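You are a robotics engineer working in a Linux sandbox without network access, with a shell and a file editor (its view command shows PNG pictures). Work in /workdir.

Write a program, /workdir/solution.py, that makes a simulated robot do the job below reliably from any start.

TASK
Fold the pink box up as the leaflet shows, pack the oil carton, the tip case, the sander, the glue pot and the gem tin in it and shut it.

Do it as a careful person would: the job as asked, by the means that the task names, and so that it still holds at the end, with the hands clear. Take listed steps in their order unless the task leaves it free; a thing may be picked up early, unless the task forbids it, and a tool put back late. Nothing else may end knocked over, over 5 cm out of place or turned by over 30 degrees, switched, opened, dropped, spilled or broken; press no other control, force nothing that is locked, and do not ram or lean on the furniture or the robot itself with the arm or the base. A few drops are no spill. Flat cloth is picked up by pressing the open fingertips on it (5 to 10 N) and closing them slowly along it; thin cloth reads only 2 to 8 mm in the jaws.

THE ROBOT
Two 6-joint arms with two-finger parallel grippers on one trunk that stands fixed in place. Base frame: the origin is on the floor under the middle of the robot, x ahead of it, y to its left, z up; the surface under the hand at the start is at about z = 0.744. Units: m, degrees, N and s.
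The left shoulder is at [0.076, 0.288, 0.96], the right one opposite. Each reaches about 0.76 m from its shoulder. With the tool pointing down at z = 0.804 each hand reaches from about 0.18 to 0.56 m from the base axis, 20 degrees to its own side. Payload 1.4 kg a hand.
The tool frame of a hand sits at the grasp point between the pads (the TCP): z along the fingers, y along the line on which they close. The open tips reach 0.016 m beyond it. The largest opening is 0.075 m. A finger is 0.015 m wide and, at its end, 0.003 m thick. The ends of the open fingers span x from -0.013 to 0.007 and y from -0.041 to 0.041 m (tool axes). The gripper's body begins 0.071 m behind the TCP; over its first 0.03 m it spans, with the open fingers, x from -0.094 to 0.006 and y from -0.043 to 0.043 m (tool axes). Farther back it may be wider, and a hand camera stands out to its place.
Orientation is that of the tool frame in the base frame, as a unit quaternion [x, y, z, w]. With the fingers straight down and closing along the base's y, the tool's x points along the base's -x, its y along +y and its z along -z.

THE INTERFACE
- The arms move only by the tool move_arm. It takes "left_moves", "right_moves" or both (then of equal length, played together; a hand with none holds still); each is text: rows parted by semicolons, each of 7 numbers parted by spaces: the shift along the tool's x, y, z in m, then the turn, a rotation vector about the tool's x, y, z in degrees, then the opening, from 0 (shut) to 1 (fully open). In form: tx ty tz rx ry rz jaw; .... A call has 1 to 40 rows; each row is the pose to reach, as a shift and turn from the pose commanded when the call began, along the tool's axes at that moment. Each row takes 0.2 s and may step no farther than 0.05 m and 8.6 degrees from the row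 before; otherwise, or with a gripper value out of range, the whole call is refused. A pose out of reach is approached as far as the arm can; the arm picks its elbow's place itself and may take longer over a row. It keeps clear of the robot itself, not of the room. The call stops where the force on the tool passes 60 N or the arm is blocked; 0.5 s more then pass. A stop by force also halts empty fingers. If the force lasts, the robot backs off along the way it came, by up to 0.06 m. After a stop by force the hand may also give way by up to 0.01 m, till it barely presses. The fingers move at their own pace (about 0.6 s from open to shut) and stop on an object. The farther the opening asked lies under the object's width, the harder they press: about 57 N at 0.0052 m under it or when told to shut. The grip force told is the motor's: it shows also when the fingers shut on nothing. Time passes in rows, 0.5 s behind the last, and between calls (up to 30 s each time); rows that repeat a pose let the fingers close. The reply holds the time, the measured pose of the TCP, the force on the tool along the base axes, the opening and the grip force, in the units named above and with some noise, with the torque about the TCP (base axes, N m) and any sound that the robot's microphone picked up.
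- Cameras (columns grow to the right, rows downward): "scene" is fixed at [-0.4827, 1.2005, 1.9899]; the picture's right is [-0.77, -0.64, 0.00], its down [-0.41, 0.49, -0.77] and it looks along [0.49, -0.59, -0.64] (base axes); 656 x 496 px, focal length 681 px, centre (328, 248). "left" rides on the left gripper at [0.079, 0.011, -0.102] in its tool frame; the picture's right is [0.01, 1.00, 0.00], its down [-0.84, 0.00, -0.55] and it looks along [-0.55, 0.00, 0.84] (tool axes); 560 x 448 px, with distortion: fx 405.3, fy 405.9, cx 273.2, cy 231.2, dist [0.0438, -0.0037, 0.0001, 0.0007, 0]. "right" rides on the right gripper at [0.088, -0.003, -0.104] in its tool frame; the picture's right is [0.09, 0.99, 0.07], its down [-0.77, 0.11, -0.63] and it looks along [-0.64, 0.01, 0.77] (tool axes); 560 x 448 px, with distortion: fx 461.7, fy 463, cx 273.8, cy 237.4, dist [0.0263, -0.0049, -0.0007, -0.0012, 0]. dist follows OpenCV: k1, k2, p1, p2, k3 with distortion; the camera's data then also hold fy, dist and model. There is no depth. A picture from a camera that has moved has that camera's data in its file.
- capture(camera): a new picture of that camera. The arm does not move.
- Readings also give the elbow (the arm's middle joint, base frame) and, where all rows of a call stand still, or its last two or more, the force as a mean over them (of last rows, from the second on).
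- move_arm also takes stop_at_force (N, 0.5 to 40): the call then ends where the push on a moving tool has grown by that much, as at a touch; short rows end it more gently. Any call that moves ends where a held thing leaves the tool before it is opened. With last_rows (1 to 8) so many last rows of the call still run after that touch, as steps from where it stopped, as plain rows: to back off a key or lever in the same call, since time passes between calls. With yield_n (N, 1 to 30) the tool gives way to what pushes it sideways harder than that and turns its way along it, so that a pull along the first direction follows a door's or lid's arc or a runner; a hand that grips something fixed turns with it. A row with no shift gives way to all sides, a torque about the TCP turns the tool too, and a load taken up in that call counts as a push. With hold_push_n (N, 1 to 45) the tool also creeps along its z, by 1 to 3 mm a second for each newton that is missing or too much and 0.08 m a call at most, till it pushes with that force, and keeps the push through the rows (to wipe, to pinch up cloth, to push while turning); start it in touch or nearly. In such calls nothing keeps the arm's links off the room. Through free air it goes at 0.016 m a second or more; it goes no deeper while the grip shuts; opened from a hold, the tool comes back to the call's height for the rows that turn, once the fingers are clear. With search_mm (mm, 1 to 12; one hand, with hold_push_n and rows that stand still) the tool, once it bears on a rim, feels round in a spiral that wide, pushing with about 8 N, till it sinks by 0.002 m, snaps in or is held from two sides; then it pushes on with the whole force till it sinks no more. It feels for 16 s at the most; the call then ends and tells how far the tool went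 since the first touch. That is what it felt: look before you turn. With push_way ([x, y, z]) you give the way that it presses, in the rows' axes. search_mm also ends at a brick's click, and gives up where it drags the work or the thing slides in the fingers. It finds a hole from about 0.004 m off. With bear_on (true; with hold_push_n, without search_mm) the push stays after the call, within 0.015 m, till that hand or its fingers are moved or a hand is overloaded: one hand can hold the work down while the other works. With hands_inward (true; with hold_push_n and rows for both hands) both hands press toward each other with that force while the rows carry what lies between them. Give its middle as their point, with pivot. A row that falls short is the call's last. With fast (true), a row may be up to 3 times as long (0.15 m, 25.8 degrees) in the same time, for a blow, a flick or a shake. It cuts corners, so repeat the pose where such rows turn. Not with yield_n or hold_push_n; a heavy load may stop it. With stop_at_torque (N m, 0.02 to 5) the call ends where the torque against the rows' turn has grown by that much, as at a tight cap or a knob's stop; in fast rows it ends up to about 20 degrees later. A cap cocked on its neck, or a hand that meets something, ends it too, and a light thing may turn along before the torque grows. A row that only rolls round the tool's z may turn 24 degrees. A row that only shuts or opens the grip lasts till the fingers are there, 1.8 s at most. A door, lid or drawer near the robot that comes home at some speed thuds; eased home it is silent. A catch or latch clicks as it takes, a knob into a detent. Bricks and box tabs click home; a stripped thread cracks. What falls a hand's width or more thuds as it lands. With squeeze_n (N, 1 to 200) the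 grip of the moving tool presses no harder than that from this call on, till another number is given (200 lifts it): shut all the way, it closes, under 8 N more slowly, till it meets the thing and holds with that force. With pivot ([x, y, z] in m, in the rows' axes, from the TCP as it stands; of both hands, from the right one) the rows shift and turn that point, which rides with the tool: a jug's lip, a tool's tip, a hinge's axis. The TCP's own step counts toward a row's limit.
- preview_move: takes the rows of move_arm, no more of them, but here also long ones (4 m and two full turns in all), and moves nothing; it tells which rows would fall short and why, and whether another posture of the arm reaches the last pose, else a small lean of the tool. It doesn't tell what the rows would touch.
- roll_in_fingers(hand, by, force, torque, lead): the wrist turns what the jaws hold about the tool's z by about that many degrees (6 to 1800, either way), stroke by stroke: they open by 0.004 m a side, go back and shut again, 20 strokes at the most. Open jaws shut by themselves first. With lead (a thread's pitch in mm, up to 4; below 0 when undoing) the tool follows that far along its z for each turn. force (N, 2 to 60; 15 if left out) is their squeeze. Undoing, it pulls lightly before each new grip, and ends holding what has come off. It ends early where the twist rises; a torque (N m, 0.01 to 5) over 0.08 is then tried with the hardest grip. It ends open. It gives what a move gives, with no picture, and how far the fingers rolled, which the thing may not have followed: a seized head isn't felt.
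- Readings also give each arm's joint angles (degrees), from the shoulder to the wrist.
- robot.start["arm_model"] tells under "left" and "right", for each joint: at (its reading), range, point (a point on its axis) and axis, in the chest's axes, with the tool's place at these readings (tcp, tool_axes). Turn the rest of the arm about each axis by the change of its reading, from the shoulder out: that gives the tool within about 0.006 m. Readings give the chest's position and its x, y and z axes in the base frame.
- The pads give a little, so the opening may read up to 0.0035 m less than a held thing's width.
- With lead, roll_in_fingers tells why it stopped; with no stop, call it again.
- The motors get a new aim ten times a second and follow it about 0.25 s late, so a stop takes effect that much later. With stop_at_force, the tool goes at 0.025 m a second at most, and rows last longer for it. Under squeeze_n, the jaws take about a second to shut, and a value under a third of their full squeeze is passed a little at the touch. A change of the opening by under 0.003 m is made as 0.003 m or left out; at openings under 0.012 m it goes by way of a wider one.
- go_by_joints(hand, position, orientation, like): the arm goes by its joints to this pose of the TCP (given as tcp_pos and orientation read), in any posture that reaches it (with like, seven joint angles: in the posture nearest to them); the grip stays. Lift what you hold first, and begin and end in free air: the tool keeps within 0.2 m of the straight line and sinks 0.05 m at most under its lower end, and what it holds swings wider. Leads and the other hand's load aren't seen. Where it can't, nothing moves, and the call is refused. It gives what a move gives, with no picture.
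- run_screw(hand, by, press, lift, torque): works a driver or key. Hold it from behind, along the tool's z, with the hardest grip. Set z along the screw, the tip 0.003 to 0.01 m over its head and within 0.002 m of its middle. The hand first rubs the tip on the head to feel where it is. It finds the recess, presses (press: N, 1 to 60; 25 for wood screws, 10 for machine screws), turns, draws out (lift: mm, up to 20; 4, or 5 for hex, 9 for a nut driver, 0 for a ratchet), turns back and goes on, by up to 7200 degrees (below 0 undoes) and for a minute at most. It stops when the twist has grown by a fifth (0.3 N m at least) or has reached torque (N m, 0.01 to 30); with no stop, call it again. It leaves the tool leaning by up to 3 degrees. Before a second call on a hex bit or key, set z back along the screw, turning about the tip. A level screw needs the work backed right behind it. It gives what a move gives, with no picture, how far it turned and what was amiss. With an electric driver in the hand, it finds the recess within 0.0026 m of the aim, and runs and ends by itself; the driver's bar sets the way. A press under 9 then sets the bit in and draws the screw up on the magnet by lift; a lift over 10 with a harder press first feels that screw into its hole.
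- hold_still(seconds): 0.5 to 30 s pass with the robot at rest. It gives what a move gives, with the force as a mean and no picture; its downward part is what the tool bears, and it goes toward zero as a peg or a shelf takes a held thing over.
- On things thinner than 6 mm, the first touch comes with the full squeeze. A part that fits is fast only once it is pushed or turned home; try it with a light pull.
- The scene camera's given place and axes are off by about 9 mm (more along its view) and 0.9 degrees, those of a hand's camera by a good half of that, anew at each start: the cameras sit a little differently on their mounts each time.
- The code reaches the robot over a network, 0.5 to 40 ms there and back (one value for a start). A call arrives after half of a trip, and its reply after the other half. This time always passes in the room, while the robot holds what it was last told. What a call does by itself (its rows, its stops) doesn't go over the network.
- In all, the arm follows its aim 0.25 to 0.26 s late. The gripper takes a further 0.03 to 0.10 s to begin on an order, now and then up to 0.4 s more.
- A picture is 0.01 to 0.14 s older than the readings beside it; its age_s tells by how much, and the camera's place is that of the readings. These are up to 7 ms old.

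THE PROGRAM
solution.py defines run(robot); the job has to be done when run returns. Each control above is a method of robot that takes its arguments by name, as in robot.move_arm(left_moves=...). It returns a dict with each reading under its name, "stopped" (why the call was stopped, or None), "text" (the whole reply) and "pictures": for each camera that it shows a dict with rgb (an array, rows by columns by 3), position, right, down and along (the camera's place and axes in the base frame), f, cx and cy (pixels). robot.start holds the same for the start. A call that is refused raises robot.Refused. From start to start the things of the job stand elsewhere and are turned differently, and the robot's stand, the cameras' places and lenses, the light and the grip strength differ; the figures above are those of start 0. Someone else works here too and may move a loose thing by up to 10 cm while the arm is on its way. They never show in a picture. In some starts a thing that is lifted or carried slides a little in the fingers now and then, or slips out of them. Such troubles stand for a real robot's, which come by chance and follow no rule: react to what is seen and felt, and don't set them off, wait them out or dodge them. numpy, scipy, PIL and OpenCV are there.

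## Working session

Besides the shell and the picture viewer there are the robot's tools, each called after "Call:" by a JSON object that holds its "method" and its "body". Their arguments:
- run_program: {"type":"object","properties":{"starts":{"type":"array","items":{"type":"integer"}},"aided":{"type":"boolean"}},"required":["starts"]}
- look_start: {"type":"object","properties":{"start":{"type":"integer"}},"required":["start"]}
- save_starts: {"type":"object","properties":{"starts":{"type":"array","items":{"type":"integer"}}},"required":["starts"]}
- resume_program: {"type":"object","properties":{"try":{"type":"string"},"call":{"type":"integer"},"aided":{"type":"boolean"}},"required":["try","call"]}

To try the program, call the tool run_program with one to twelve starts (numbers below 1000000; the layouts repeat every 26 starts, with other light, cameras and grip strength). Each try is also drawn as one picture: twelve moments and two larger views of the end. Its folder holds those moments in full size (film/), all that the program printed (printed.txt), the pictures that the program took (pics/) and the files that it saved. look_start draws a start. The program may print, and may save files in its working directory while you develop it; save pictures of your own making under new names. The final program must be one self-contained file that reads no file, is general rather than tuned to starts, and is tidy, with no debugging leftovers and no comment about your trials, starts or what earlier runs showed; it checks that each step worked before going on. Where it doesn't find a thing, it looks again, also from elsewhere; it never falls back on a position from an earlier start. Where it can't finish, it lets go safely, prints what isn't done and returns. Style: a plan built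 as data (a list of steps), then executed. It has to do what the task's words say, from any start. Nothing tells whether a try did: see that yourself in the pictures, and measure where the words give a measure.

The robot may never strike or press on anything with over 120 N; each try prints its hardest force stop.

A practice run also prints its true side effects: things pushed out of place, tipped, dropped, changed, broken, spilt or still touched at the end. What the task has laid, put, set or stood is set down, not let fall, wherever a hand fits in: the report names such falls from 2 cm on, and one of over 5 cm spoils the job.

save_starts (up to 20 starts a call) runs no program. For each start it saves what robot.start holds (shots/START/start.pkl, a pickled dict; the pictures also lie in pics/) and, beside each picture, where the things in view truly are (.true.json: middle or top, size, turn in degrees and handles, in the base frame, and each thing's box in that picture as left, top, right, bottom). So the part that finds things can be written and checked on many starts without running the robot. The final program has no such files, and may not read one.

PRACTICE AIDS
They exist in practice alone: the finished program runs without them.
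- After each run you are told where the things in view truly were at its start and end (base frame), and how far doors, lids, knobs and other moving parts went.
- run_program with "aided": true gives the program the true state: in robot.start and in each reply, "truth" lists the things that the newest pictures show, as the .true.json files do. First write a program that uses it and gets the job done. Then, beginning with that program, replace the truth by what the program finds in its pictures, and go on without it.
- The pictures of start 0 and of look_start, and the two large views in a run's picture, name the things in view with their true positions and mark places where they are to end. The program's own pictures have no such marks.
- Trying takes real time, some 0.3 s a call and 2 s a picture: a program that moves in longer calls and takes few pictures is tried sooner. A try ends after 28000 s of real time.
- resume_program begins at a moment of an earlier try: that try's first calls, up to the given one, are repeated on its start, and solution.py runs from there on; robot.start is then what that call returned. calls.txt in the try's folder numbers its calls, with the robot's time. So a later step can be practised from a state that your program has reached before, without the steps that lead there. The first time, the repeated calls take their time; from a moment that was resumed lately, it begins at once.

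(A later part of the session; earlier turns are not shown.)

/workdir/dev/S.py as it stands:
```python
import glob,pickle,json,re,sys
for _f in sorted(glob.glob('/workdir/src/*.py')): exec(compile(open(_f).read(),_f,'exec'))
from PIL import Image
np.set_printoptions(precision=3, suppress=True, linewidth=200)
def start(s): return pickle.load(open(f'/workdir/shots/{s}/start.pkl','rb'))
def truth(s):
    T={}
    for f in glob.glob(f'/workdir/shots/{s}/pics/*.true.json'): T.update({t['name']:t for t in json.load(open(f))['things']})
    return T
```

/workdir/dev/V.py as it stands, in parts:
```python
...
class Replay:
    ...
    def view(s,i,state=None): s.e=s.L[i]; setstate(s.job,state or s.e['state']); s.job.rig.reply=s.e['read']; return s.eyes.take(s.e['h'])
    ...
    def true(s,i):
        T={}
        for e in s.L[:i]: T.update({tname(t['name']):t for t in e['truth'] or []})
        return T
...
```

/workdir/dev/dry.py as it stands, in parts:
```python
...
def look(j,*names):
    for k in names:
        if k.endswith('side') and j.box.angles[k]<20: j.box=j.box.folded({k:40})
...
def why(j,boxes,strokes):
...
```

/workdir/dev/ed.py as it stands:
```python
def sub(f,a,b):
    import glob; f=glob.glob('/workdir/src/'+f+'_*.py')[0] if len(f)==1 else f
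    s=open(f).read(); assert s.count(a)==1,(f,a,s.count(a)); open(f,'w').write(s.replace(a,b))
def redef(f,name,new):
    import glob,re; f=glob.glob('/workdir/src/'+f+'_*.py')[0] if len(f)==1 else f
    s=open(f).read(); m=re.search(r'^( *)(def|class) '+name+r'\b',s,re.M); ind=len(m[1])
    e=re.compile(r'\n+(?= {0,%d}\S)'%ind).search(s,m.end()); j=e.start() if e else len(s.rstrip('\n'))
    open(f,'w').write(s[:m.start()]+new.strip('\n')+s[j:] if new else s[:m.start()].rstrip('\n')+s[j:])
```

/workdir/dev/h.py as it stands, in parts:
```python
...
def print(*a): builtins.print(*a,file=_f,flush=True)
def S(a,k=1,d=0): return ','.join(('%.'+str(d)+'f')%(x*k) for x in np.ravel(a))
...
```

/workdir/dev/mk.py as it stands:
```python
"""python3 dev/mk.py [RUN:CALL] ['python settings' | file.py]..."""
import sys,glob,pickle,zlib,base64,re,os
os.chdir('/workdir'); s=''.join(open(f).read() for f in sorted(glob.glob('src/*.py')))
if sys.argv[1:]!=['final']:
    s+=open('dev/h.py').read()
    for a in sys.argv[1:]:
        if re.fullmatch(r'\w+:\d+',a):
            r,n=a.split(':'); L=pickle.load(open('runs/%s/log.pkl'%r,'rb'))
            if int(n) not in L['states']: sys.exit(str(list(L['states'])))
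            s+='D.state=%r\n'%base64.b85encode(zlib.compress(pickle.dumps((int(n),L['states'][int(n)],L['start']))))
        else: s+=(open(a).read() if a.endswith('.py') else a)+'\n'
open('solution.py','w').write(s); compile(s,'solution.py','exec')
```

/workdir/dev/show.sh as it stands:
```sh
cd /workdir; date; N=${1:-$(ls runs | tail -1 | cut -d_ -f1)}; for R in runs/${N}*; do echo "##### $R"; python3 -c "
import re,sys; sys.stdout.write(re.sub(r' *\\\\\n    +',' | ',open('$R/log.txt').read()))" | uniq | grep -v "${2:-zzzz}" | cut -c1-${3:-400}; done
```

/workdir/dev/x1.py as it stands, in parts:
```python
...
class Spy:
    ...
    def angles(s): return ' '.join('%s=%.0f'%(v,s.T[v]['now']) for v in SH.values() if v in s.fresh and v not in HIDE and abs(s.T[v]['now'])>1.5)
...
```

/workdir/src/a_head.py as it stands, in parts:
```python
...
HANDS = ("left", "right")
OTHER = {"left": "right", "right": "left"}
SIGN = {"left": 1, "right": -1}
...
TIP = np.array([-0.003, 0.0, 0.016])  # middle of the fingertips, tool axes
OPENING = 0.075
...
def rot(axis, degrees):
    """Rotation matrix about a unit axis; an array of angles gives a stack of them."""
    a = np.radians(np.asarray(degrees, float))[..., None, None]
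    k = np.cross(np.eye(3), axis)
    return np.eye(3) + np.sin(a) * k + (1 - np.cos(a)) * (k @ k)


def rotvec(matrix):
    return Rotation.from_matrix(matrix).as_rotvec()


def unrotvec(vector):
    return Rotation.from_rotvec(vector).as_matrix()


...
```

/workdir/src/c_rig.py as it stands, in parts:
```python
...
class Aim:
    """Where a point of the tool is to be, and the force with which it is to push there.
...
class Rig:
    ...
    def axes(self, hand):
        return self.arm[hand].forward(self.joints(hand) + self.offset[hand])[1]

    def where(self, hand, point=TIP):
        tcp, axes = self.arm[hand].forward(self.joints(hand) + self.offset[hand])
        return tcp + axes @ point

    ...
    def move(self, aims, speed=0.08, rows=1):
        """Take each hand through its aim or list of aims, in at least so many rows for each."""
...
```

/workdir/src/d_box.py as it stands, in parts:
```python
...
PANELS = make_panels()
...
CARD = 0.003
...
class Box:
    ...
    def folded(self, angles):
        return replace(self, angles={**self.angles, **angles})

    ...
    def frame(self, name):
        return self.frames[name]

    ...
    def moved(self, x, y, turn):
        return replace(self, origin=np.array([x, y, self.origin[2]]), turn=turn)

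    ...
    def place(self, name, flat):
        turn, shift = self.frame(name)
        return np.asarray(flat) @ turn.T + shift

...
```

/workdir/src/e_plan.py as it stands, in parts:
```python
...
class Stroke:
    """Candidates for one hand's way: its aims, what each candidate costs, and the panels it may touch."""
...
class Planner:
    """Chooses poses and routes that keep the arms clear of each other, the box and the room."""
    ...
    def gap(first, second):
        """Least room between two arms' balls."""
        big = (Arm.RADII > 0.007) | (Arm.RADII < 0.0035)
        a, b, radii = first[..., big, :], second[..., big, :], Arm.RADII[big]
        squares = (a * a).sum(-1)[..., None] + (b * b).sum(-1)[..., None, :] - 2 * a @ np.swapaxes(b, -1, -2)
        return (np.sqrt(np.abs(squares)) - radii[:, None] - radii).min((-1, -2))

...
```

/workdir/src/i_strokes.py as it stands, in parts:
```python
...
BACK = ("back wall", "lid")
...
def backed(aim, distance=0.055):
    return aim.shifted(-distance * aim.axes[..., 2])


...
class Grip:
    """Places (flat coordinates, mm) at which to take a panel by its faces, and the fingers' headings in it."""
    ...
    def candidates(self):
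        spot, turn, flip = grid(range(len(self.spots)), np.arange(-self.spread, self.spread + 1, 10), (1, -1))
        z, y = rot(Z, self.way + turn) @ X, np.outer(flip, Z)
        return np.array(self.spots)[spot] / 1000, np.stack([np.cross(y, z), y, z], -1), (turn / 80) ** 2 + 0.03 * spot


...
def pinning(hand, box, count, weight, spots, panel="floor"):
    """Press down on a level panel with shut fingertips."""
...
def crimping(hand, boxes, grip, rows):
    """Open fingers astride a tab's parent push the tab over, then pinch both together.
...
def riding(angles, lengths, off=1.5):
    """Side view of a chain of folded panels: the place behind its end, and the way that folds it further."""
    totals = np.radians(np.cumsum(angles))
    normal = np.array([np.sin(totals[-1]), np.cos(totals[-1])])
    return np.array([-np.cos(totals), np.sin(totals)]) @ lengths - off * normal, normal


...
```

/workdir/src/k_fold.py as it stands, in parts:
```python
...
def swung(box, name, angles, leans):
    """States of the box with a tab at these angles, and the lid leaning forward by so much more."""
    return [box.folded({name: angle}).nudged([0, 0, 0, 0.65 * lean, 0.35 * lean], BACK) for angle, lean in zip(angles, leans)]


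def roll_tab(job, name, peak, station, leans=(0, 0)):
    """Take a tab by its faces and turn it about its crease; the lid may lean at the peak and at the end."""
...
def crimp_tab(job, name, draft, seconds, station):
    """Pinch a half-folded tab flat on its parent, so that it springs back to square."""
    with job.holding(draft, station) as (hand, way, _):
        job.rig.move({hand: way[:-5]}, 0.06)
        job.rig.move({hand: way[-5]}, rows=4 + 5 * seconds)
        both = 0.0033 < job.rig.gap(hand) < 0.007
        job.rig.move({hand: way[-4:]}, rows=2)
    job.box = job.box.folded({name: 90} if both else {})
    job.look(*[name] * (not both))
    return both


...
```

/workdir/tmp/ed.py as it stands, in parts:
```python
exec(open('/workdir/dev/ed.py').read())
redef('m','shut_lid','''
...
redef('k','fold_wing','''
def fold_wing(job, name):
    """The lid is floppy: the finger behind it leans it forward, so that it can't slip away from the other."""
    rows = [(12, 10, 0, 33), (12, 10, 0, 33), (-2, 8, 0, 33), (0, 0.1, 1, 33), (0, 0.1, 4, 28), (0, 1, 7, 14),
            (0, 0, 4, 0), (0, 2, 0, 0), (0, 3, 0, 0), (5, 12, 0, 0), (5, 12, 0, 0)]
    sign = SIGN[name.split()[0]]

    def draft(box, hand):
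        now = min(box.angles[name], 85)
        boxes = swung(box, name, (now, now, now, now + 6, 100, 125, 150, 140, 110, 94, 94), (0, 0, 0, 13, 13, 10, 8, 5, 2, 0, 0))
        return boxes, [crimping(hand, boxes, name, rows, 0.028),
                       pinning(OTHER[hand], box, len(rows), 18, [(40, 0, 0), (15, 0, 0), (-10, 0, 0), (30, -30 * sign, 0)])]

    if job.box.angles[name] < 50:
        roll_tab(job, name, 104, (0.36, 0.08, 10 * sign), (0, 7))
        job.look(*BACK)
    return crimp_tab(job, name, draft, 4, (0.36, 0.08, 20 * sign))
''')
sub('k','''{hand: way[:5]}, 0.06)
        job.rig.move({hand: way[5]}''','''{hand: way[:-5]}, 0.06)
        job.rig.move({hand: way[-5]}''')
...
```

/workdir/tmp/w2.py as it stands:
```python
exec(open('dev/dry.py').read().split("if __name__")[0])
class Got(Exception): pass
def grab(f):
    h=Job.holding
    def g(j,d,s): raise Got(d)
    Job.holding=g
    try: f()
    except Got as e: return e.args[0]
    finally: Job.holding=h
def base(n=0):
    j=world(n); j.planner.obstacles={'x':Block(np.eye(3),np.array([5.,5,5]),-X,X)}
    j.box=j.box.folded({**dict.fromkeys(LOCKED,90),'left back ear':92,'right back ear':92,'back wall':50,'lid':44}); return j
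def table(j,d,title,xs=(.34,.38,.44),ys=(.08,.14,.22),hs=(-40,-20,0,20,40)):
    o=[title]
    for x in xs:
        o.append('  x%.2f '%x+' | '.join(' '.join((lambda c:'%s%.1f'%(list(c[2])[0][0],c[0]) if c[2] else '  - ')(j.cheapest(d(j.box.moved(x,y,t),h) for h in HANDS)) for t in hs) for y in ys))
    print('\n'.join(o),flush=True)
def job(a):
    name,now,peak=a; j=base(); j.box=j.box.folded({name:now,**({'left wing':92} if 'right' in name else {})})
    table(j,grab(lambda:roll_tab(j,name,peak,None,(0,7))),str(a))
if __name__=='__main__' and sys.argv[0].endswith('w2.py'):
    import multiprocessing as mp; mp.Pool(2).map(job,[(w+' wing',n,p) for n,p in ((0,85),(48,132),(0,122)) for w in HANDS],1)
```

Call:
{"method": "resume_program", "body": {"try": "084_start13", "call": 539, "aided": true}}

```text
start 13: the program ran to its end; ended at 1002 s after 188 calls; force stops 0; side effects: none; picture: runs/087_start13/film.png
truly, at the start (base frame, m): pink box middle [0.435, 0.23, 0.75], turned -12.0 degrees; oil carton middle [0.592, -0.161, 0.766], turned 64.0 degrees; pink box inside top [0.435, 0.232, 0.751], turned -12.0 degrees; tip case middle [0.533, -0.151, 0.765], turned 48.0 degrees; sander middle [0.501, -0.097, 0.766], turned 57.0 degrees; glue pot middle [0.429, -0.122, 0.766], turned -1.0 degrees; gem tin middle [0.426, -0.069, 0.766], turned 41.0 degrees; pink box left front ear middle [0.296, 0.154, 0.75], turned to -0.0 degrees (shut 90.0, open 0.0); pink box wall top middle [0.409, 0.105, 0.75], turned to -0.0 degrees (shut 90.0, open 0.0); pink box front wall middle [0.415, 0.132, 0.75], turned to -0.0 degrees (shut 90.0, open 0.0); pink box left side middle [0.317, 0.255, 0.75], turned to -0.0 degrees (shut 90.0, open 0.0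); pink box inner wall middle [0.404, 0.079, 0.75], turned to -0.0 degrees (shut 90.0, open 0.0); pink box left back ear middle [0.337, 0.353, 0.75], turned to 0.0 degrees (shut 90.0, open 0.0); pink box right front ear middle [0.533, 0.106, 0.75], turned to -0.0 degrees (shut 90.0, open 0.0); pink box back wall middle [0.455, 0.329, 0.75], turned to -0.0 degrees (shut 90.0, open 0.0); pink box right side middle [0.553, 0.206, 0.75], turned to 0.0 degrees (shut 90.0, open 0.0)
truly, at the end (base frame, m): pink box middle [0.416, 0.154, 0.75], turned -122.0 degrees; oil carton middle [0.592, -0.161, 0.766], turned 64.0 degrees; pink box inside top [0.418, 0.154, 0.751], turned -122.0 degrees; tip case middle [0.533, -0.151, 0.765], turned 48.0 degrees; sander middle [0.501, -0.097, 0.766], turned 57.0 degrees; glue pot middle [0.429, -0.122, 0.766], turned -1.0 degrees; gem tin middle [0.426, -0.069, 0.766], turned 41.0 degrees; pink box lid flap middle [0.5, 0.102, 0.948], turned to -8.7 degrees (shut 90.0, open 0.0); pink box right lid wing middle [0.44, 0.033, 0.859], turned to 94.6 degrees (shut 90.0, open 0.0); pink box lid middle [0.503, 0.1, 0.858], turned to 45.1 degrees (shut 90.0, open 0.0); pink box wall top middle [0.354, 0.194, 0.798], turned to 83.1 degrees (shut 90.0, open 0.0); pink box right side middle [0.365, 0.073, 0.774], turned to 90.2 degrees (shut 90.0, open 0.0); pink box right back ear middle [0.441, 0.057, 0.774], turned to 91.4 degrees (shut 90.0, open 0.0); pink box inner wall middle [0.357, 0.191, 0.775], turned to 95.9 degrees (shut 90.0, open 0.0); pink box front wall middle [0.351, 0.195, 0.774], turned to 89.4 degrees (shut 90.0, open 0.0); pink box left lid wing middle [0.536, 0.187, 0.859], turned to 93.7 degrees (shut 90.0, open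 0.0)
truly, parts that move: pink box left front ear turns from 90 (shut) to 0 (open) degrees: -0 at the start, -0 to 89.6 on the way, 89.6 at the end; pink box wall top turns from 90 (shut) to 0 (open) degrees: -0 at the start, -0 to 83.1 on the way, 83.1 at the end; pink box front wall turns from 90 (shut) to 0 (open) degrees: -0 at the start, -0 to 89.5 on the way, 89.4 at the end; pink box left side turns from 90 (shut) to 0 (open) degrees: -0 at the start, -0 to 91.6 on the way, 91.3 at the end; pink box inner wall turns from 90 (shut) to 0 (open) degrees: -0 at the start, -0 to 96.1 on the way, 95.9 at the end; pink box left back ear turns from 90 (shut) to 0 (open) degrees: 0 at the start, 0 to 93.3 on the way, 93.2 at the end; pink box right front ear turns from 90 (shut) to 0 (open) degrees: -0 at the start, -0 to 89.6 on the way, 89.6 at the end; pink box back wall turns from 90 (shut) to 0 (open) degrees: -0 at the start, -0 to 70.4 on the way, 49.2 at the end
```

```bash
cd /workdir && bash dev/show.sh
```

```text
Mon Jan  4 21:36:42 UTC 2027
##### runs/087_start13
== right #539 t785 cpu0
== left #539 t785 cpu0
== left wing #539 t785 cpu0
 > fold_wing #539
  shift to 340,260 50
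  look v3 0.84 (342,261,50) d 2,-7,-0,-0.6 LS=90/91 RS=90/? LFE=90/90 RFE=90/90 LBE=92/93 RBE=89/? FW=90/89 WT=90/83 IW=90/96 BW=52/? LID=39/45 LW=62/59 FL=0/-9
  .stand left -,-,1.4,-,-,-,-,-,-,-,-,-,-,-,-,-,-,-,0.8,-,0.8,0.3,-,0.3 rej0 6s
     -2,-0,-2 LS=91 RS=90 LBE=93 RBE=92 FW=89 WT=83 IW=96 BW=48 LW=59 | 3,3,7 | -3,3,-2  \
  glance v9 0.83 (345,266,50) d 4,-5,-0,-0.7 RS=90/90 RBE=89/92 BW=54/48 LW=60/59
     -1,1,-2 LID=44 | -1,1,-1 | -0,1,-0 | 4,1,-0 BW=66 LID=53 LW=64 | 17,4,4 BW=70 LID=60 | -1,-10,9 LW=59 | -2,-8,9 BW=61 LID=53 | gap 0.0
     0,-2,2 | 0,-2,1 | 0,-1,1 BW=58 | -1,0,1 BW=49 LID=45 | 2,1,7 | 1,1,-1 | -0,-1,-1  \
  look v26 0.87 (344,263,50) d 2,-7,-0,-0.7 BW=50/49 LID=43/45
 > fold_wing #597
  .stand left 0.7,- rej0 0s
     -3,1,-3 | 2,1,6 | -3,2,-4  \
  glance v32 0.88 (347,269,50) d 3,-6,-0,-0.9 BW=53/49 LID=40/45
     -1,-0,-1 FL=-9 | -2,0,-2 | 0,0,-0 | 4,1,0 BW=67 LID=52 LW=63 | 7,3,1 LW=92 | 3,0,-2 LID=49 LW=120 | -1,2,-2 LID=46 LW=172 | gap 4.1
     1,1,-2 BW=55 LW=126 | -0,-0,-1 BW=51 LW=99 | -1,-1,-0 LW=94 | -1,-0,1 | -2,-2,7 | -1,-3,-2 | -0,-3,0  \
  look v49 0.82 (352,264,48) d 2,-8,-0,-0.6 LW=93/94
== right wing #641 t884 cpu9
 > roll_tab #641
  shift to 380,140 -10
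  look v52 0.82 (384,134,-10) d 1,-7,-0,-0.2 LBE=95/?
  .stand right -,-,-,0.3,0.8,-,-,0.3,0.0,-,0.3 rej0 4s
  glance v55 0.82 (382,135,-10) d 0,-7,-0,-0.5 LBE=90/93 BW=48/49 LID=45/?
  look v58 0.81 (383,135,-10) d 1,-7,-0,-0.1 BW=56/? LID=36/45 RW=66/61
 > fold_wing #669
  shift to 420,140 -30
  look v61 0.83 (418,142,-30) d -0,-7,-0,-1.3 LBE=95/? RBE=87/92 RW=60/61
  .stand right -,-,-,-,-,-,-,1.1,-,-,-,-,-,-,0.2,0.4,-,0.2,0.1,-,1.3 rej1 5s
     0,-0,1 RW=61 | 0,-1,-1 BW=48 | -6,-4,-7  \
  glance v67 0.67 (418,145,-31) d -1,-4,-0,-0.5 BW=50/48 LID=40/44 RW=64/61
     1,-1,-1 | -0,-2,-1 | -0,-1,-2 | 3,0,0 BW=68 LID=53 RW=65 | 1,-0,-0 RW=98 | -0,2,1 RW=127 | -1,3,5 BW=63 LID=47 RW=172 | gap 5.4
     0,3,6 BW=56 RW=138 | 0,-0,0 BW=52 RW=105 | -1,-1,-2 RW=95 | 0,0,0 | 1,1,-1 | -1,1,-0 BW=49 | 1,2,2  \
  look v84 0.77 (416,149,-33) d 0,-5,-1,-0.8 BW=54/? LID=37/45 RW=93/95
== end #727 t1002 cpu21
```

```bash
cd /workdir && python3 - <<'EOF'
exec(open('dev/V.py').read())
R=Replay('087_start13')
for i,h in ((11,'left'),(12,'left'),(13,'left'),(34,'left'),(35,'left'),(36,'left'),(69,'right'),(70,'right'),(71,'right')):
    R.view(i); j=R.job; T=R.true(i+1); b=j.box.folded({k:T[k]['now'] for k in (*BACK,h+' wing')}); F,s=b.frame('lid'); A=j.rig.axes(h); g=j.rig.gap(h)
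    tips=[(j.rig.where(h,np.array([x,y*g/2,.016]))-s)@F for y in (1,-1) for x in (.006,-.008)]
    print(i,h,'z',S(A[:,2]@F,1,2),'x',S(A[:,0]@F,1,2),'tips',*[S(t,1000) for t in tips],'|',S([b.angles[k] for k in (*BACK,h+' wing')]))
EOF
```

```text
11 left z -0.74,-0.52,0.43 x 0.67,-0.62,0.40 tips 199,107,26 189,116,20 196,79,-13 186,88,-19 | 50,44,59
12 left z -0.78,-0.51,0.35 x 0.62,-0.63,0.47 tips 196,107,30 187,115,24 197,84,-0 188,93,-7 | 66,53,64
13 left z -0.75,-0.55,0.37 x 0.66,-0.68,0.31 tips 192,93,6 182,102,1 189,74,-28 179,84,-32 | 70,60,66
34 left z -0.76,-0.52,0.39 x 0.65,-0.63,0.43 tips 196,109,26 187,118,20 195,82,-12 186,91,-18 | 50,45,59
35 left z -0.80,-0.52,0.31 x 0.60,-0.62,0.50 tips 193,109,30 185,118,23 196,88,1 187,96,-6 | 67,52,63
36 left z -0.78,-0.55,0.29 x 0.63,-0.68,0.39 tips 192,92,26 183,102,21 193,73,-8 184,82,-14 | 69,54,92
69 right z -0.32,0.76,0.57 x -0.95,-0.28,-0.16 tips 184,-113,28 197,-109,30 182,-85,-10 196,-81,-8 | 49,44,61
70 right z -0.41,0.76,0.49 x -0.90,-0.27,-0.33 tips 180,-111,35 192,-107,39 184,-89,5 197,-85,10 | 68,44,65
71 right z -0.31,0.82,0.48 x -0.95,-0.30,-0.10 tips 186,-93,27 199,-89,29 184,-75,-5 197,-71,-3 | 69,56,98
```

```bash
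cd /workdir && python3 - <<'EOF'
exec(open('dev/ed.py').read())
sub('k','''        job.rig.move({hand: way[:-5]}, 0.06)
''','''        job.rig.move({hand: way[:3]}, 0.06)
        job.rig.move({hand: way[3:-5]}, 0.06, 2 * seconds)
''')
redef('k','fold_wing','''
def fold_wing(job, name):
    """The lid is floppy: the finger behind it leans it forward, so that it can't slip away from the other."""
    rows = [(12, 10, 0, 36), (12, 10, 0, 36), (-2, 8, 0, 36), (0, 0.1, 0, 36), (0, 0.1, 0.7, 34), (0, 0.1, 1.7, 32),
            (0, 0.1, 3.5, 26), (0, 1, 6, 14), (0, 0, 4, 0), (0, 2, 0, 0), (0, 3, 0, 0), (5, 12, 0, 0), (5, 12, 0, 0)]
    leans = np.array([0, 0, 0, 0.85, 0.95, 1, 0.9, 0.7, 0.5, 0.3, 0.1, 0, 0]) * LEAN.pop(0)
    sign = SIGN[name.split()[0]]

    def draft(box, hand):
        now = min(box.angles[name], 80)
        boxes = swung(box, name, (now, now, now, now, now / 2 + 43, 86, 103, 125, 150, 140, 110, 94, 94), leans)
        return boxes, [crimping(hand, boxes, Grip(name, [(190, sign * 117, 0)], -125 * sign, 35), rows),
                       pinning(OTHER[hand], box, len(rows), 18, [(40, 0, 0), (15, 0, 0), (-10, 0, 0), (30, -30 * sign, 0)])]

    if job.box.angles[name] < 50:
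        roll_tab(job, name, 106, (0.38, 0.08, 5 * sign), (0, 14))
        job.look(*BACK)
    return crimp_tab(job, name, draft, 4, (0.36, 0.1, 20 * sign))
''')
EOF
python3 dev/mk.py 087_start13:597 'D.stop="right wing";D.tries=4;D.verbose=("fold_wing",);D.brief=True;D.snap=("scene",);LEAN=[14,20,27,35]'
```

```text
(no output)
```

Call:
{"method": "resume_program", "body": {"try": "087_start13", "call": 597, "aided": true}}

```text
start 13: the program ran to its end; ended at 952 s after 130 calls; force stops 0; side effects: none; picture: runs/088_start13/film.png
truly, at the start (base frame, m): pink box middle [0.435, 0.23, 0.75], turned -12.0 degrees; oil carton middle [0.592, -0.161, 0.766], turned 64.0 degrees; pink box inside top [0.435, 0.232, 0.751], turned -12.0 degrees; tip case middle [0.533, -0.151, 0.765], turned 48.0 degrees; sander middle [0.501, -0.097, 0.766], turned 57.0 degrees; glue pot middle [0.429, -0.122, 0.766], turned -1.0 degrees; gem tin middle [0.426, -0.069, 0.766], turned 41.0 degrees; pink box left front ear middle [0.296, 0.154, 0.75], turned to -0.0 degrees (shut 90.0, open 0.0); pink box wall top middle [0.409, 0.105, 0.75], turned to -0.0 degrees (shut 90.0, open 0.0); pink box front wall middle [0.415, 0.132, 0.75], turned to -0.0 degrees (shut 90.0, open 0.0); pink box left side middle [0.317, 0.255, 0.75], turned to -0.0 degrees (shut 90.0, open 0.0); pink box inner wall middle [0.404, 0.079, 0.75], turned to -0.0 degrees (shut 90.0, open 0.0); pink box left back ear middle [0.337, 0.353, 0.75], turned to 0.0 degrees (shut 90.0, open 0.0); pink box right front ear middle [0.533, 0.106, 0.75], turned to -0.0 degrees (shut 90.0, open 0.0); pink box back wall middle [0.455, 0.329, 0.75], turned to -0.0 degrees (shut 90.0,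 open 0.0); pink box right side middle [0.553, 0.206, 0.75], turned to 0.0 degrees (shut 90.0, open 0.0)
truly, at the end (base frame, m): pink box middle [0.358, 0.281, 0.75], turned -46.0 degrees; oil carton middle [0.592, -0.161, 0.766], turned 64.0 degrees; pink box inside top [0.359, 0.283, 0.751], turned -46.0 degrees; tip case middle [0.533, -0.151, 0.765], turned 48.0 degrees; sander middle [0.501, -0.097, 0.766], turned 57.0 degrees; glue pot middle [0.429, -0.122, 0.766], turned -1.0 degrees; gem tin middle [0.426, -0.069, 0.766], turned 41.0 degrees; pink box lid flap middle [0.47, 0.39, 0.937], turned to -11.1 degrees (shut 90.0, open 0.0); pink box left lid wing middle [0.371, 0.437, 0.856], turned to 54.2 degrees (shut 90.0, open 0.0); pink box wall top middle [0.305, 0.23, 0.798], turned to 83.0 degrees (shut 90.0, open 0.0); pink box lid middle [0.452, 0.372, 0.85], turned to 37.8 degrees (shut 90.0, open 0.0); pink box inner wall middle [0.308, 0.233, 0.775], turned to 96.1 degrees (shut 90.0, open 0.0); pink box front wall middle [0.303, 0.228, 0.774], turned to 89.4 degrees (shut 90.0, open 0.0); pink box left side middle [0.291, 0.351, 0.774], turned to 91.6 degrees (shut 90.0, open 0.0); pink box right lid wing middle [0.529, 0.293, 0.853], turned to 0.8 degrees (shut 90.0, open 0.0); pink box left back ear middle [0.362, 0.381, 0.773], turned to 93.3 degrees (shut 90.0, open 0.0)
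truly, parts that move: pink box left front ear turns from 90 (shut) to 0 (open) degrees: -0 at the start, -0 to 89.6 on the way, 89.6 at the end; pink box wall top turns from 90 (shut) to 0 (open) degrees: -0 at the start, -0 to 83 on the way, 83 at the end; pink box front wall turns from 90 (shut) to 0 (open) degrees: -0 at the start, -0 to 89.5 on the way, 89.4 at the end; pink box left side turns from 90 (shut) to 0 (open) degrees: -0 at the start, -0 to 91.6 on the way, 91.6 at the end; pink box inner wall turns from 90 (shut) to 0 (open) degrees: -0 at the start, -0 to 96.1 on the way, 96.1 at the end; pink box left back ear turns from 90 (shut) to 0 (open) degrees: 0 at the start, 0 to 93.3 on the way, 93.3 at the end; pink box right front ear turns from 90 (shut) to 0 (open) degrees: -0 at the start, -0 to 89.6 on the way, 89.6 at the end; pink box back wall turns from 90 (shut) to 0 (open) degrees: -0 at the start, -0 to 70.4 on the way, 38.6 at the end
```

```bash
cd /workdir && bash dev/show.sh
```

```text
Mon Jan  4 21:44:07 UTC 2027
##### runs/088_start13
== left wing #597 t845 cpu1
 > fold_wing #597
  .stand left 0.2,- rej0 0s
     -2,-0,-3 LS=92 RS=90 RFE=90 RBE=92 FW=89 WT=83 IW=96 BW=49 LW=59 | 2,2,8 | -3,0,-2  \
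  glance v6 0.88 (347,269,50) d 3,-6,-0,-0.8 LS=90/92 RS=90/90 LFE=90/? RFE=90/90 LBE=92/93 RBE=89/92 FW=90/89 WT=90/83 IW=90/96 BW=54/49 LID=39/45 LW=59/59
     -1,1,-1 LBE=93 LID=45 | -0,0,-2 | -1,1,-0 | 2,1,-1 BW=56 | 2,0,1 BW=61 LID=50 | 6,1,2 BW=65 LID=52 | 11,-5,6 | 0,-11,11 | -2,-8,9 BW=57 | gap 0.0
     1,-1,2 BW=61 | 1,-1,1 | -0,-0,0 | 0,-1,2 BW=49 LID=45 | -0,2,7 | -0,-2,2 | -0,0,-0  \
  look v25 0.86 (348,270,50) d 2,-8,-0,-0.8 BW=50/49 LID=43/45 FL=0/-11
 > fold_wing #645
  .stand left 0.3,- rej0 0s
     -2,1,-3 | 1,2,6 | -4,2,-1  \
  glance v31 0.90 (351,275,50) d 3,-6,-0,-0.9 BW=54/49 LID=39/45
     -1,0,-1 | -1,1,-2 | -1,1,-1 | 2,0,-0 BW=60 | 3,0,0 BW=64 LID=52 | 7,2,1 LW=70 | 5,5,-1 LW=86 | 6,3,-1 LW=91 FL=-11 | -3,-8,7 BW=42 LID=40 LW=60 | gap 0.0
     -2,-1,-0 | -1,-0,-1 LW=55 | -1,1,-1 BW=38 | -1,0,2 | 1,-6,7 | -1,-2,-3 | -1,-1,-2  \
  look v50 0.76 (362,275,44) d 4,-6,-0,-0.4 BW=43/? LID=33/38 LW=54/54
 > fold_wing #693
  .stand - -,-,-,-,-,-,-,-,-,-,-,-,-,-,-,-,-,-,-,-,-,-,-,- rej0 1s
left wing: the hands find no room
     0,0,2 | 18,14,-15  \
  look v55 0.84 (360,273,44) d 2,-8,-0,-0.2 BW=40/? LID=36/38
 > fold_wing #706
  .stand - -,-,-,-,-,-,-,-,-,-,-,-,-,-,-,-,-,-,-,-,-,-,-,- rej0 1s
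left wing: the hands find no room
     -0,0,1 | 13,16,-14  \
  look v60 0.85 (360,273,44) d 2,-8,-0,-0.3 
GAVE UP left wing
     0,0,-1 | 12,16,-14  \
== end #727 t952 cpu8
```

```bash
cd /workdir
cat > tmp/pad.py <<'EOF'
def padding(hand, boxes, grip, rows, depth=0.008):
    name, panel, (flat, local, cost) = grip.panel, PANELS[grip.panel], grip.candidates()
    flat = flat - np.outer((flat - panel.crease) @ panel.way, panel.way)
    z = np.arange(16, -44, -2)
    edges = (np.r_[np.c_[0 * z + 6, 0 * z, z], np.c_[0.82 * z - 21, 0 * z, z]] / 1000 - TIP) @ np.swapaxes(local, 1, 2)
    along, extent = (edges + flat[:, None]) @ panel.hinge, panel.outline @ panel.hinge
    lead, aims = np.where((along > extent.min()) & (along < extent.max()), edges @ panel.way, 1).min(1), []
    for box, (radius, room, slack, push, turn) in zip(boxes, rows):
        frame, turned = box.frame(panel.parent)[0], rot(panel.hinge, -turn)
        inward, up = riding([box.angles[name]], [radius/1000], room / 1000 + CARD / 2)[0] + depth*rot(Z,turn)[:2,0]
        gap = min((up + CARD / 2 + slack / 1000) / turned[2, 2],OPENING) if slack else 0
        at = flat - inward * panel.way + (up if gap else CARD) * Z - (np.outer(lead, panel.way) + gap / 2 * Z) @ turned.T
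        aims.append(Aim(box.place(panel.parent, at), frame @ turned @ local, gap / OPENING, -push * frame @ panel.way))
    aims[0], aims[-1] = backed(aims[0]), backed(aims[-1])
    return Stroke(hand, aims, cost, (name, panel.parent))
def wing_draft(name,T,spots,box,hand):
    sign=SIGN[name.split()[0]]; now=min(box.angles[name],80)
    M=[(now,0,50,0,20,0,T),(now,0,50,0,20,0,T),(now,0,36,0,20,0,T),(now/2+45,0,36,0,20,1.5,T),(92,0,36,0,20,2.5,T),(105,5,38,0,1,3,T*.85),(125,10,38,0,.1,3,T*.6),(145,10,38,0,.1,2,T*.3),
       (165,10,38,0,0,1,0),(140,6,38,0,2,0,0),(110,2,40,0,3,0,0),(94,0,45,5,12,0,0),(94,0,45,5,12,0,0)]
    boxes=swung(box,name,[m[0] for m in M],[m[1] for m in M])
    return boxes,[padding(hand,boxes,Grip(name,[(u,sign*117,0) for u in spots],-120*sign,50),[m[2:] for m in M]),pinning(OTHER[hand], box, len(M), 18, [(40, 0, 0), (15, 0, 0), (-10, 0, 0), (30, -30 * sign, 0)])]
EOF
cat > tmp/w4.py <<'EOF'
exec(open('tmp/w2.py').read().split("def job(a)")[0]); exec(open('tmp/pad.py').read())
def job(a):
    name,T=a; j=base(); j.box=j.box.folded({name:59,**({'left wing':92} if 'right' in name else {})}); sign=SIGN[name.split()[0]]
    table(j,partial(wing_draft,name,T,(230,200)),str(a),xs=(.35,.40,.45),hs=np.array((0,15,30,45,60))*sign)
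import multiprocessing as mp; mp.Pool(2).map(job,[(w+' wing',T) for T in (45,) for w in HANDS],1)
EOF
time python3 tmp/w4.py
```

```text
('left wing', 45)
  x0.35   -    -    -    -    -  |   -    -  l3.1   -    -  |   -    -    -  l3.0   - 
  x0.40   -    -    -    -    -  |   -    -    -    -    -  |   -    -    -  l3.8   - 
  x0.45   -    -    -    -    -  |   -    -    -    -    -  |   -    -    -    -    - 
('right wing', 45)
  x0.35   -    -    -    -    -  |   -    -  r3.3 r5.5 r5.5 |   -  r4.9 r3.0 r5.5   - 
  x0.40   -    -  r5.5   -  r5.5 |   -    -  r3.0 r3.6 r5.5 |   -    -  r3.0 r3.0 r5.5
  x0.45   -    -  r5.5 r3.3 r5.5 |   -    -  r3.0 r3.0 r3.7 |   -    -  r2.0 r3.0 r3.0
real	0m18.389s
user	0m21.635s
sys	0m1.213s
```

```bash
cd /workdir && python3 - <<'EOF'
exec(open('dev/ed.py').read())
sub('i','''        aims.append(Aim(box.place(panel.parent, at), frame @ turned @ local, gap / OPENING, -push * frame @ panel.way))
''','''        halfway = frame @ unrotvec(rotvec(frame.T @ boxes[-5].frame(panel.parent)[0]) / 2)  # spares the wrist
        aims.append(Aim(box.place(panel.parent, at), halfway @ turned @ local, gap / OPENING, -push * frame @ panel.way))
''')
sub('k','''        now = min(box.angles[name], 80)
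        boxes = swung(box, name, (now, now, now, now, now / 2 + 43, 86, 103, 125, 150, 140, 110, 94, 94), leans)
''','''        now, sunk = min(box.angles[name], 80), max(94 - sum(box.angles[crease] for crease in BACK), 0)
        boxes = swung(box, name, (now, now, now, now, now / 2 + 43, 86, 103, 125, 150, 140, 110, 94, 94),
                      np.r_[leans[:3], leans[3:] + sunk])
''')
EOF
cat > tmp/w5.py <<'EOF'
exec(open('tmp/w2.py').read().split("def job(a)")[0])
def job(a):
    global LEAN
    name,L,bw,lid=a; LEAN=[L]; j=base(); j.box=j.box.folded({name:59,'back wall':bw,'lid':lid,**({'left wing':92} if 'right' in name else {})}); sign=SIGN[name.split()[0]]
    table(j,grab(lambda:fold_wing(j,name)),str(a),xs=(.35,.40),hs=np.array((10,20,30,40,60))*sign)
import multiprocessing as mp; mp.Pool(2).map(job,[(w+' wing',*p) for p in ((36,49,45),(46,49,45),(36,39,38)) for w in HANDS],1)
EOF
time python3 tmp/w5.py
```

```text
('left wing', 36, 49, 45)
  x0.35 l0.8 l1.8   -    -    -  | l1.1 l1.5 l1.1   -    -  | l1.6 l1.6 l1.2 l1.6   - 
  x0.40 l1.4 l1.1   -    -    -  | l2.1 l1.5 l1.0   -    -  |   -  l2.0 l1.1 l1.5   - 
('right wing', 36, 49, 45)
  x0.35   -  r3.4   -    -    -  | r4.5 r4.9 r4.3 r4.5   -  | r5.0 r4.5 r4.0 r3.4   - 
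  x0.40   -  r2.0 r3.9   -    -  | r5.9 r3.1 r4.7 r2.3 r2.6 | r3.5 r4.4 r2.0 r3.4 r2.1
('left wing', 46, 49, 45)
  x0.35 l4.4 l3.6   -    -    -  | l3.2 l3.1 l4.0   -    -  | l3.2 l4.0 l3.7 l4.6   - 
  x0.40 l4.3 l3.3   -    -    -  | l4.1 l3.5 l3.4   -    -  | l4.5 l3.7 l3.2 l3.2   - 
('right wing', 46, 49, 45)
  x0.35   -    -    -    -    -  | r5.6   -    -    -    -  | r5.2   -    -    -    - 
  x0.40   -  r4.4 r3.9   -    -  |   -  r5.7 r3.9 r4.4 r5.0 | r4.9 r4.4 r4.0   -  r3.3
('left wing', 36, 39, 38)
  x0.35 l2.1 l2.0   -    -    -  |   -  l2.0 l1.5   -    -  |   -    -  l2.3 l2.5   - 
  x0.40   -  l3.0   -    -    -  |   -  l3.5 l1.3   -    -  |   -    -  l2.8 l1.7   - 
('right wing', 36, 39, 38)
  x0.35   -    -    -    -    -  |   -  r4.1 r2.5 r2.6   -  | r5.4 r4.7 r4.7 r3.4   - 
  x0.40   -    -  r3.4   -  r5.6 |   -  r2.1 r4.7 r2.4 r3.4 |   -  r3.2 r3.7 r3.4 r1.9
real	0m44.964s
user	1m16.432s
sys	0m4.325s
```

```bash
cd /workdir && cat > tmp/w6.py <<'EOF'
exec(open('tmp/w2.py').read().split("def job(a)")[0]); exec(open('tmp/pad.py').read())
Planner.USABLE=30
for name,L,pose in (('right wing',36,(.4,.14,-30)),('right wing',46,(.4,.22,-30)),('left wing',46,(.38,.14,25)),('left wing',0,(.35,.14,30)),('right wing',0,(.4,.14,-30))):
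    LEAN=[L]; j=base(); j.box=j.box.folded({name:59,'back wall':49,'lid':45,**({'left wing':92} if 'right' in name else {})}).moved(*pose)
    d=grab(lambda:fold_wing(j,name)) if L else partial(wing_draft,name,45,(230,200)); why(j,*d(j.box,name.split()[0]))
EOF
time python3 tmp/w6.py
```

```text
cost 1.93
    right z -0.0,0.9,-0.5 x 0.2,-0.4,-0.9 room 26 J3 @12 clear 4 ball24 @8 body 47 @12
    left z 0.7,-0.3,-0.6 x 0.1,1.0,-0.3 room 27 J3 @0 clear 1 ball38 @5 body 54 @0
    gap 34 @7
cost 3.89
    right z -0.0,0.9,-0.3 x 0.2,-0.3,-0.9 room 11 J4 @12 clear 13 ball0 @5 body 65 @12
    left z 0.5,-0.5,-0.7 x -0.6,0.3,-0.7 room 25 J3 @2 clear -5 ball27 @2 body 52 @0
    gap 63 @7
cost 3.44
    left z 0.0,-0.7,-0.7 x -0.3,-0.7,0.6 room 12 J4 @0 clear 16 ball22 @8 body 49 @8
    right z 0.8,0.3,-0.5 x 0.2,-0.9,-0.3 room 53 J5 @0 clear -5 ball38 @5 body 22 @0
    gap 39 @6
cost 3.09
    left z -0.2,-0.7,-0.7 x -0.2,-0.6,0.7 room 2 J4 @0 clear -1 ball22 @8 body 39 @8
    right z 0.4,0.4,-0.9 x -0.9,0.1,-0.4 room 54 J0 @0 clear 20 ball38 @6 body 54 @0
    gap 60 @7
cost 2.98
    right z -0.2,0.9,-0.2 x 0.1,-0.2,-1.0 room 11 J5 @0 clear -1 ball24 @8 body 49 @12
    left z 0.3,-0.1,-0.9 x -0.5,-0.9,-0.1 room 38 J6 @0 clear 19 ball27 @2 body 83 @2
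    gap 43 @8
real	0m5.043s
user	0m4.220s
sys	0m0.682s
```

```bash
cd /workdir && python3 - <<'EOF'
exec(open('dev/ed.py').read())
sub('i','halfway @ turned @ local, gap / OPENING,','halfway @ turned @ local, (gap or 0.022) / OPENING,')
sub('k','job.rig.move({hand: way[-5]}, rows=4 + 5 * seconds)','job.rig.move({hand: replace(way[-5], jaw=0)}, rows=4 + 5 * seconds)')
sub('tmp/pad.py','frame @ turned @ local, gap / OPENING,','frame @ turned @ local, (gap or 0.022) / OPENING,')
EOF
python3 tmp/w4.py; cat > tmp/p1.py <<'EOF'
def fold_wing(job,name):
    sign=SIGN[name.split()[0]]
    if job.box.angles[name] < 50:
        roll_tab(job, name, 106, (0.38, 0.08, 5 * sign), (0, 14)); job.look(*BACK)
    return crimp_tab(job,name,partial(wing_draft,name,45,(230,200)),3,(0.36,0.14,30*sign))
PLAN=[replace(s,attempt=fold_wing) if 'wing' in s.subject else s for s in PLAN]
EOF
python3 dev/mk.py 087_start13:597 tmp/pad.py tmp/p1.py 'D.stop="flap";D.tries=2;D.verbose=("front",);D.brief=True;D.snap=("scene","hand")'
```

```text
('left wing', 45)
  x0.35 l2.8 l1.2 l2.0 l1.7   -  | l3.1 l1.4 l0.5 l1.9   -  | l3.3 l2.4 l1.1 l0.5 l2.2
  x0.40 l4.4 l2.6 l2.0 l1.3 l2.1 | l4.2 l2.6 l0.7 l1.9 l2.1 |   -  l3.3 l2.1 l0.8 l1.9
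  x0.45   -  l4.1   -  l1.3 l1.2 |   -  l4.3 l2.6 l1.6 l1.3 |   -    -  l3.4 l5.1 l1.7
('right wing', 45)
  x0.35   -  r1.5 r1.2 r1.2 r1.8 |   -  r1.2 r0.6 r0.6 r1.8 |   -  r0.6 r0.3 r0.7 r1.8
  x0.40   -    -  r0.6 r1.2 r0.6 |   -    -  r0.2 r0.3 r0.6 |   -    -  r0.2 r0.3 r0.5
  x0.45   -    -  r0.6 r0.6 r0.5 |   -    -  r0.3 r0.3 r0.3 |   -    -  r0.2 r0.2 r0.3
```

Call:
{"method": "resume_program", "body": {"try": "087_start13", "call": 597, "aided": true}}

```text
start 13: the program ran to its end; ended at 958 s after 164 calls; force stops 0; side effects: none; picture: runs/089_start13/film.png
truly, at the start (base frame, m): pink box middle [0.435, 0.23, 0.75], turned -12.0 degrees; oil carton middle [0.592, -0.161, 0.766], turned 64.0 degrees; pink box inside top [0.435, 0.232, 0.751], turned -12.0 degrees; tip case middle [0.533, -0.151, 0.765], turned 48.0 degrees; sander middle [0.501, -0.097, 0.766], turned 57.0 degrees; glue pot middle [0.429, -0.122, 0.766], turned -1.0 degrees; gem tin middle [0.426, -0.069, 0.766], turned 41.0 degrees; pink box left front ear middle [0.296, 0.154, 0.75], turned to -0.0 degrees (shut 90.0, open 0.0); pink box wall top middle [0.409, 0.105, 0.75], turned to -0.0 degrees (shut 90.0, open 0.0); pink box front wall middle [0.415, 0.132, 0.75], turned to -0.0 degrees (shut 90.0, open 0.0); pink box left side middle [0.317, 0.255, 0.75], turned to -0.0 degrees (shut 90.0, open 0.0); pink box inner wall middle [0.404, 0.079, 0.75], turned to -0.0 degrees (shut 90.0, open 0.0); pink box left back ear middle [0.337, 0.353, 0.75], turned to 0.0 degrees (shut 90.0, open 0.0); pink box right front ear middle [0.533, 0.106, 0.75], turned to -0.0 degrees (shut 90.0, open 0.0); pink box back wall middle [0.455, 0.329, 0.75],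 turned to -0.0 degrees (shut 90.0, open 0.0); pink box right side middle [0.553, 0.206, 0.75], turned to 0.0 degrees (shut 90.0, open 0.0)
truly, at the end (base frame, m): pink box middle [0.353, 0.143, 0.75], turned -65.0 degrees; oil carton middle [0.592, -0.161, 0.766], turned 64.0 degrees; pink box inside top [0.355, 0.144, 0.751], turned -65.0 degrees; tip case middle [0.533, -0.151, 0.765], turned 48.0 degrees; sander middle [0.501, -0.097, 0.766], turned 57.0 degrees; glue pot middle [0.429, -0.122, 0.766], turned -1.0 degrees; gem tin middle [0.426, -0.069, 0.766], turned 41.0 degrees; pink box lid flap middle [0.454, 0.189, 0.948], turned to -10.9 degrees (shut 90.0, open 0.0); pink box left lid wing middle [0.395, 0.27, 0.86], turned to 71.4 degrees (shut 90.0, open 0.0); pink box lid middle [0.451, 0.188, 0.857], turned to 42.8 degrees (shut 90.0, open 0.0); pink box wall top middle [0.286, 0.112, 0.798], turned to 83.0 degrees (shut 90.0, open 0.0); pink box right lid wing middle [0.497, 0.087, 0.86], turned to 0.8 degrees (shut 90.0, open 0.0); pink box inner wall middle [0.29, 0.114, 0.775], turned to 96.1 degrees (shut 90.0, open 0.0); pink box left side middle [0.313, 0.23, 0.774], turned to 91.6 degrees (shut 90.0, open 0.0); pink box front wall middle [0.283, 0.111, 0.774], turned to 89.4 degrees (shut 90.0, open 0.0); pink box left back ear middle [0.39, 0.235, 0.773], turned to 93.1 degrees (shut 90.0, open 0.0)
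truly, parts that move: pink box left front ear turns from 90 (shut) to 0 (open) degrees: -0 at the start, -0 to 89.6 on the way, 89.6 at the end; pink box wall top turns from 90 (shut) to 0 (open) degrees: -0 at the start, -0 to 83 on the way, 83 at the end; pink box front wall turns from 90 (shut) to 0 (open) degrees: -0 at the start, -0 to 89.5 on the way, 89.4 at the end; pink box left side turns from 90 (shut) to 0 (open) degrees: -0 at the start, -0 to 91.6 on the way, 91.6 at the end; pink box inner wall turns from 90 (shut) to 0 (open) degrees: -0 at the start, -0 to 96.1 on the way, 96.1 at the end; pink box left back ear turns from 90 (shut) to 0 (open) degrees: 0 at the start, 0 to 93.3 on the way, 93.1 at the end; pink box right front ear turns from 90 (shut) to 0 (open) degrees: -0 at the start, -0 to -0 on the way, -0 at the end; pink box back wall turns from 90 (shut) to 0 (open) degrees: -0 at the start, -0 to 68.7 on the way, 47.8 at the end
```

```bash
cd /workdir && bash dev/show.sh
```

```text
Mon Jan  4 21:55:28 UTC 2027
##### runs/089_start13
== left wing #597 t845 cpu0
 > front #597
  .stand left 0.5,- rej0 0s
     -2,1,-2 LS=92 RS=90 LBE=93 RBE=92 FW=89 WT=83 IW=96 BW=49 LW=59 | 3,1,7 | -3,1,-2  \
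  glance v9 0.74 (347,269,51) d 2,-7,-0,-0.4 LS=90/92 RS=90/90 LFE=90/? RFE=90/? LBE=93/93 RBE=93/92 FW=90/89 WT=90/83 IW=90/96 BW=50/49 LID=43/? LW=60/59
     -1,1,-2 | -0,0,-1 LID=45 | -1,1,-1 | -0,-2,1 BW=45 LW=63 | 0,1,1 LW=70 | 4,-14,7 BW=62 LID=32 LW=109 FL=-9 \
  !! 630 stopped in row 6 (left hand): the held thing left the tool; the commanded pose is now the measured one
     1,-7,7 BW=59 LID=45 LW=62 | -0,-7,8 BW=62 LW=69 | -3,-7,9 BW=65 LID=42 LW=82 | gap 33.2
     -2,-12,13 LID=38 LW=76 | -1,-1,3 LFE=90 BW=60 LID=47 LW=62 | -2,-1,1 BW=50 | -1,1,1 | -6,13,6 | -5,-1,0 | -4,-1,-6  \
  look v44 0.87 (335,281,28) d 2,-7,-0,-0.4 RBE=90/? LID=43/45 FL=0/-9
 > front #667
  shift to 360,140 30
  look v47 0.83 (359,136,31) d 0,-9,-0,-0.4 
  .stand left 2.4,-,0.6,-,-,0.7,-,0.3,0.0,0.7,- rej0 4s
     -1,-0,-2 | -4,1,3 | -9,-2,-3  \
  glance v56 0.73 (362,139,30) d 2,-7,-0,-0.8 RBE=94/91 LID=40/?
     -0,1,-1 | -1,0,0 LID=44 | -1,0,-1 BW=47 | 1,-2,1 LID=42 LW=67 | 1,1,1 LW=73 \
  !! 710 stopped in row 6 (left hand): the held thing left the tool; the commanded pose is now the measured one
     3,-11,5 BW=56 LID=39 LW=89 \
  !! 714 stopped in row 6 (left hand): the held thing left the tool; the commanded pose is now the measured one
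     -1,-12,7 BW=62 LW=103 | -7,-12,8 BW=69 LID=32 LW=116 | -8,-10,7 LW=127 | gap 37.2
     -2,-9,7 BW=61 LID=38 LW=121 | -1,-0,3 BW=53 LID=43 LW=72 | -1,1,-1 BW=49 | -1,0,1 | -4,8,3 | -6,-3,-6 | -8,-5,-11  \
  look v91 0.85 (352,134,24) d -1,-9,-0,-1.0 RBE=90/? LW=70/71
GAVE UP left wing
     -1,-0,1 | -1,-0,1  \
== end #761 t958 cpu8
```

```bash
cd /workdir && python3 dev/V.py 089_start13 4 0.55 59 61 63 65 67 69 71 73
```

```text
(no output)
```

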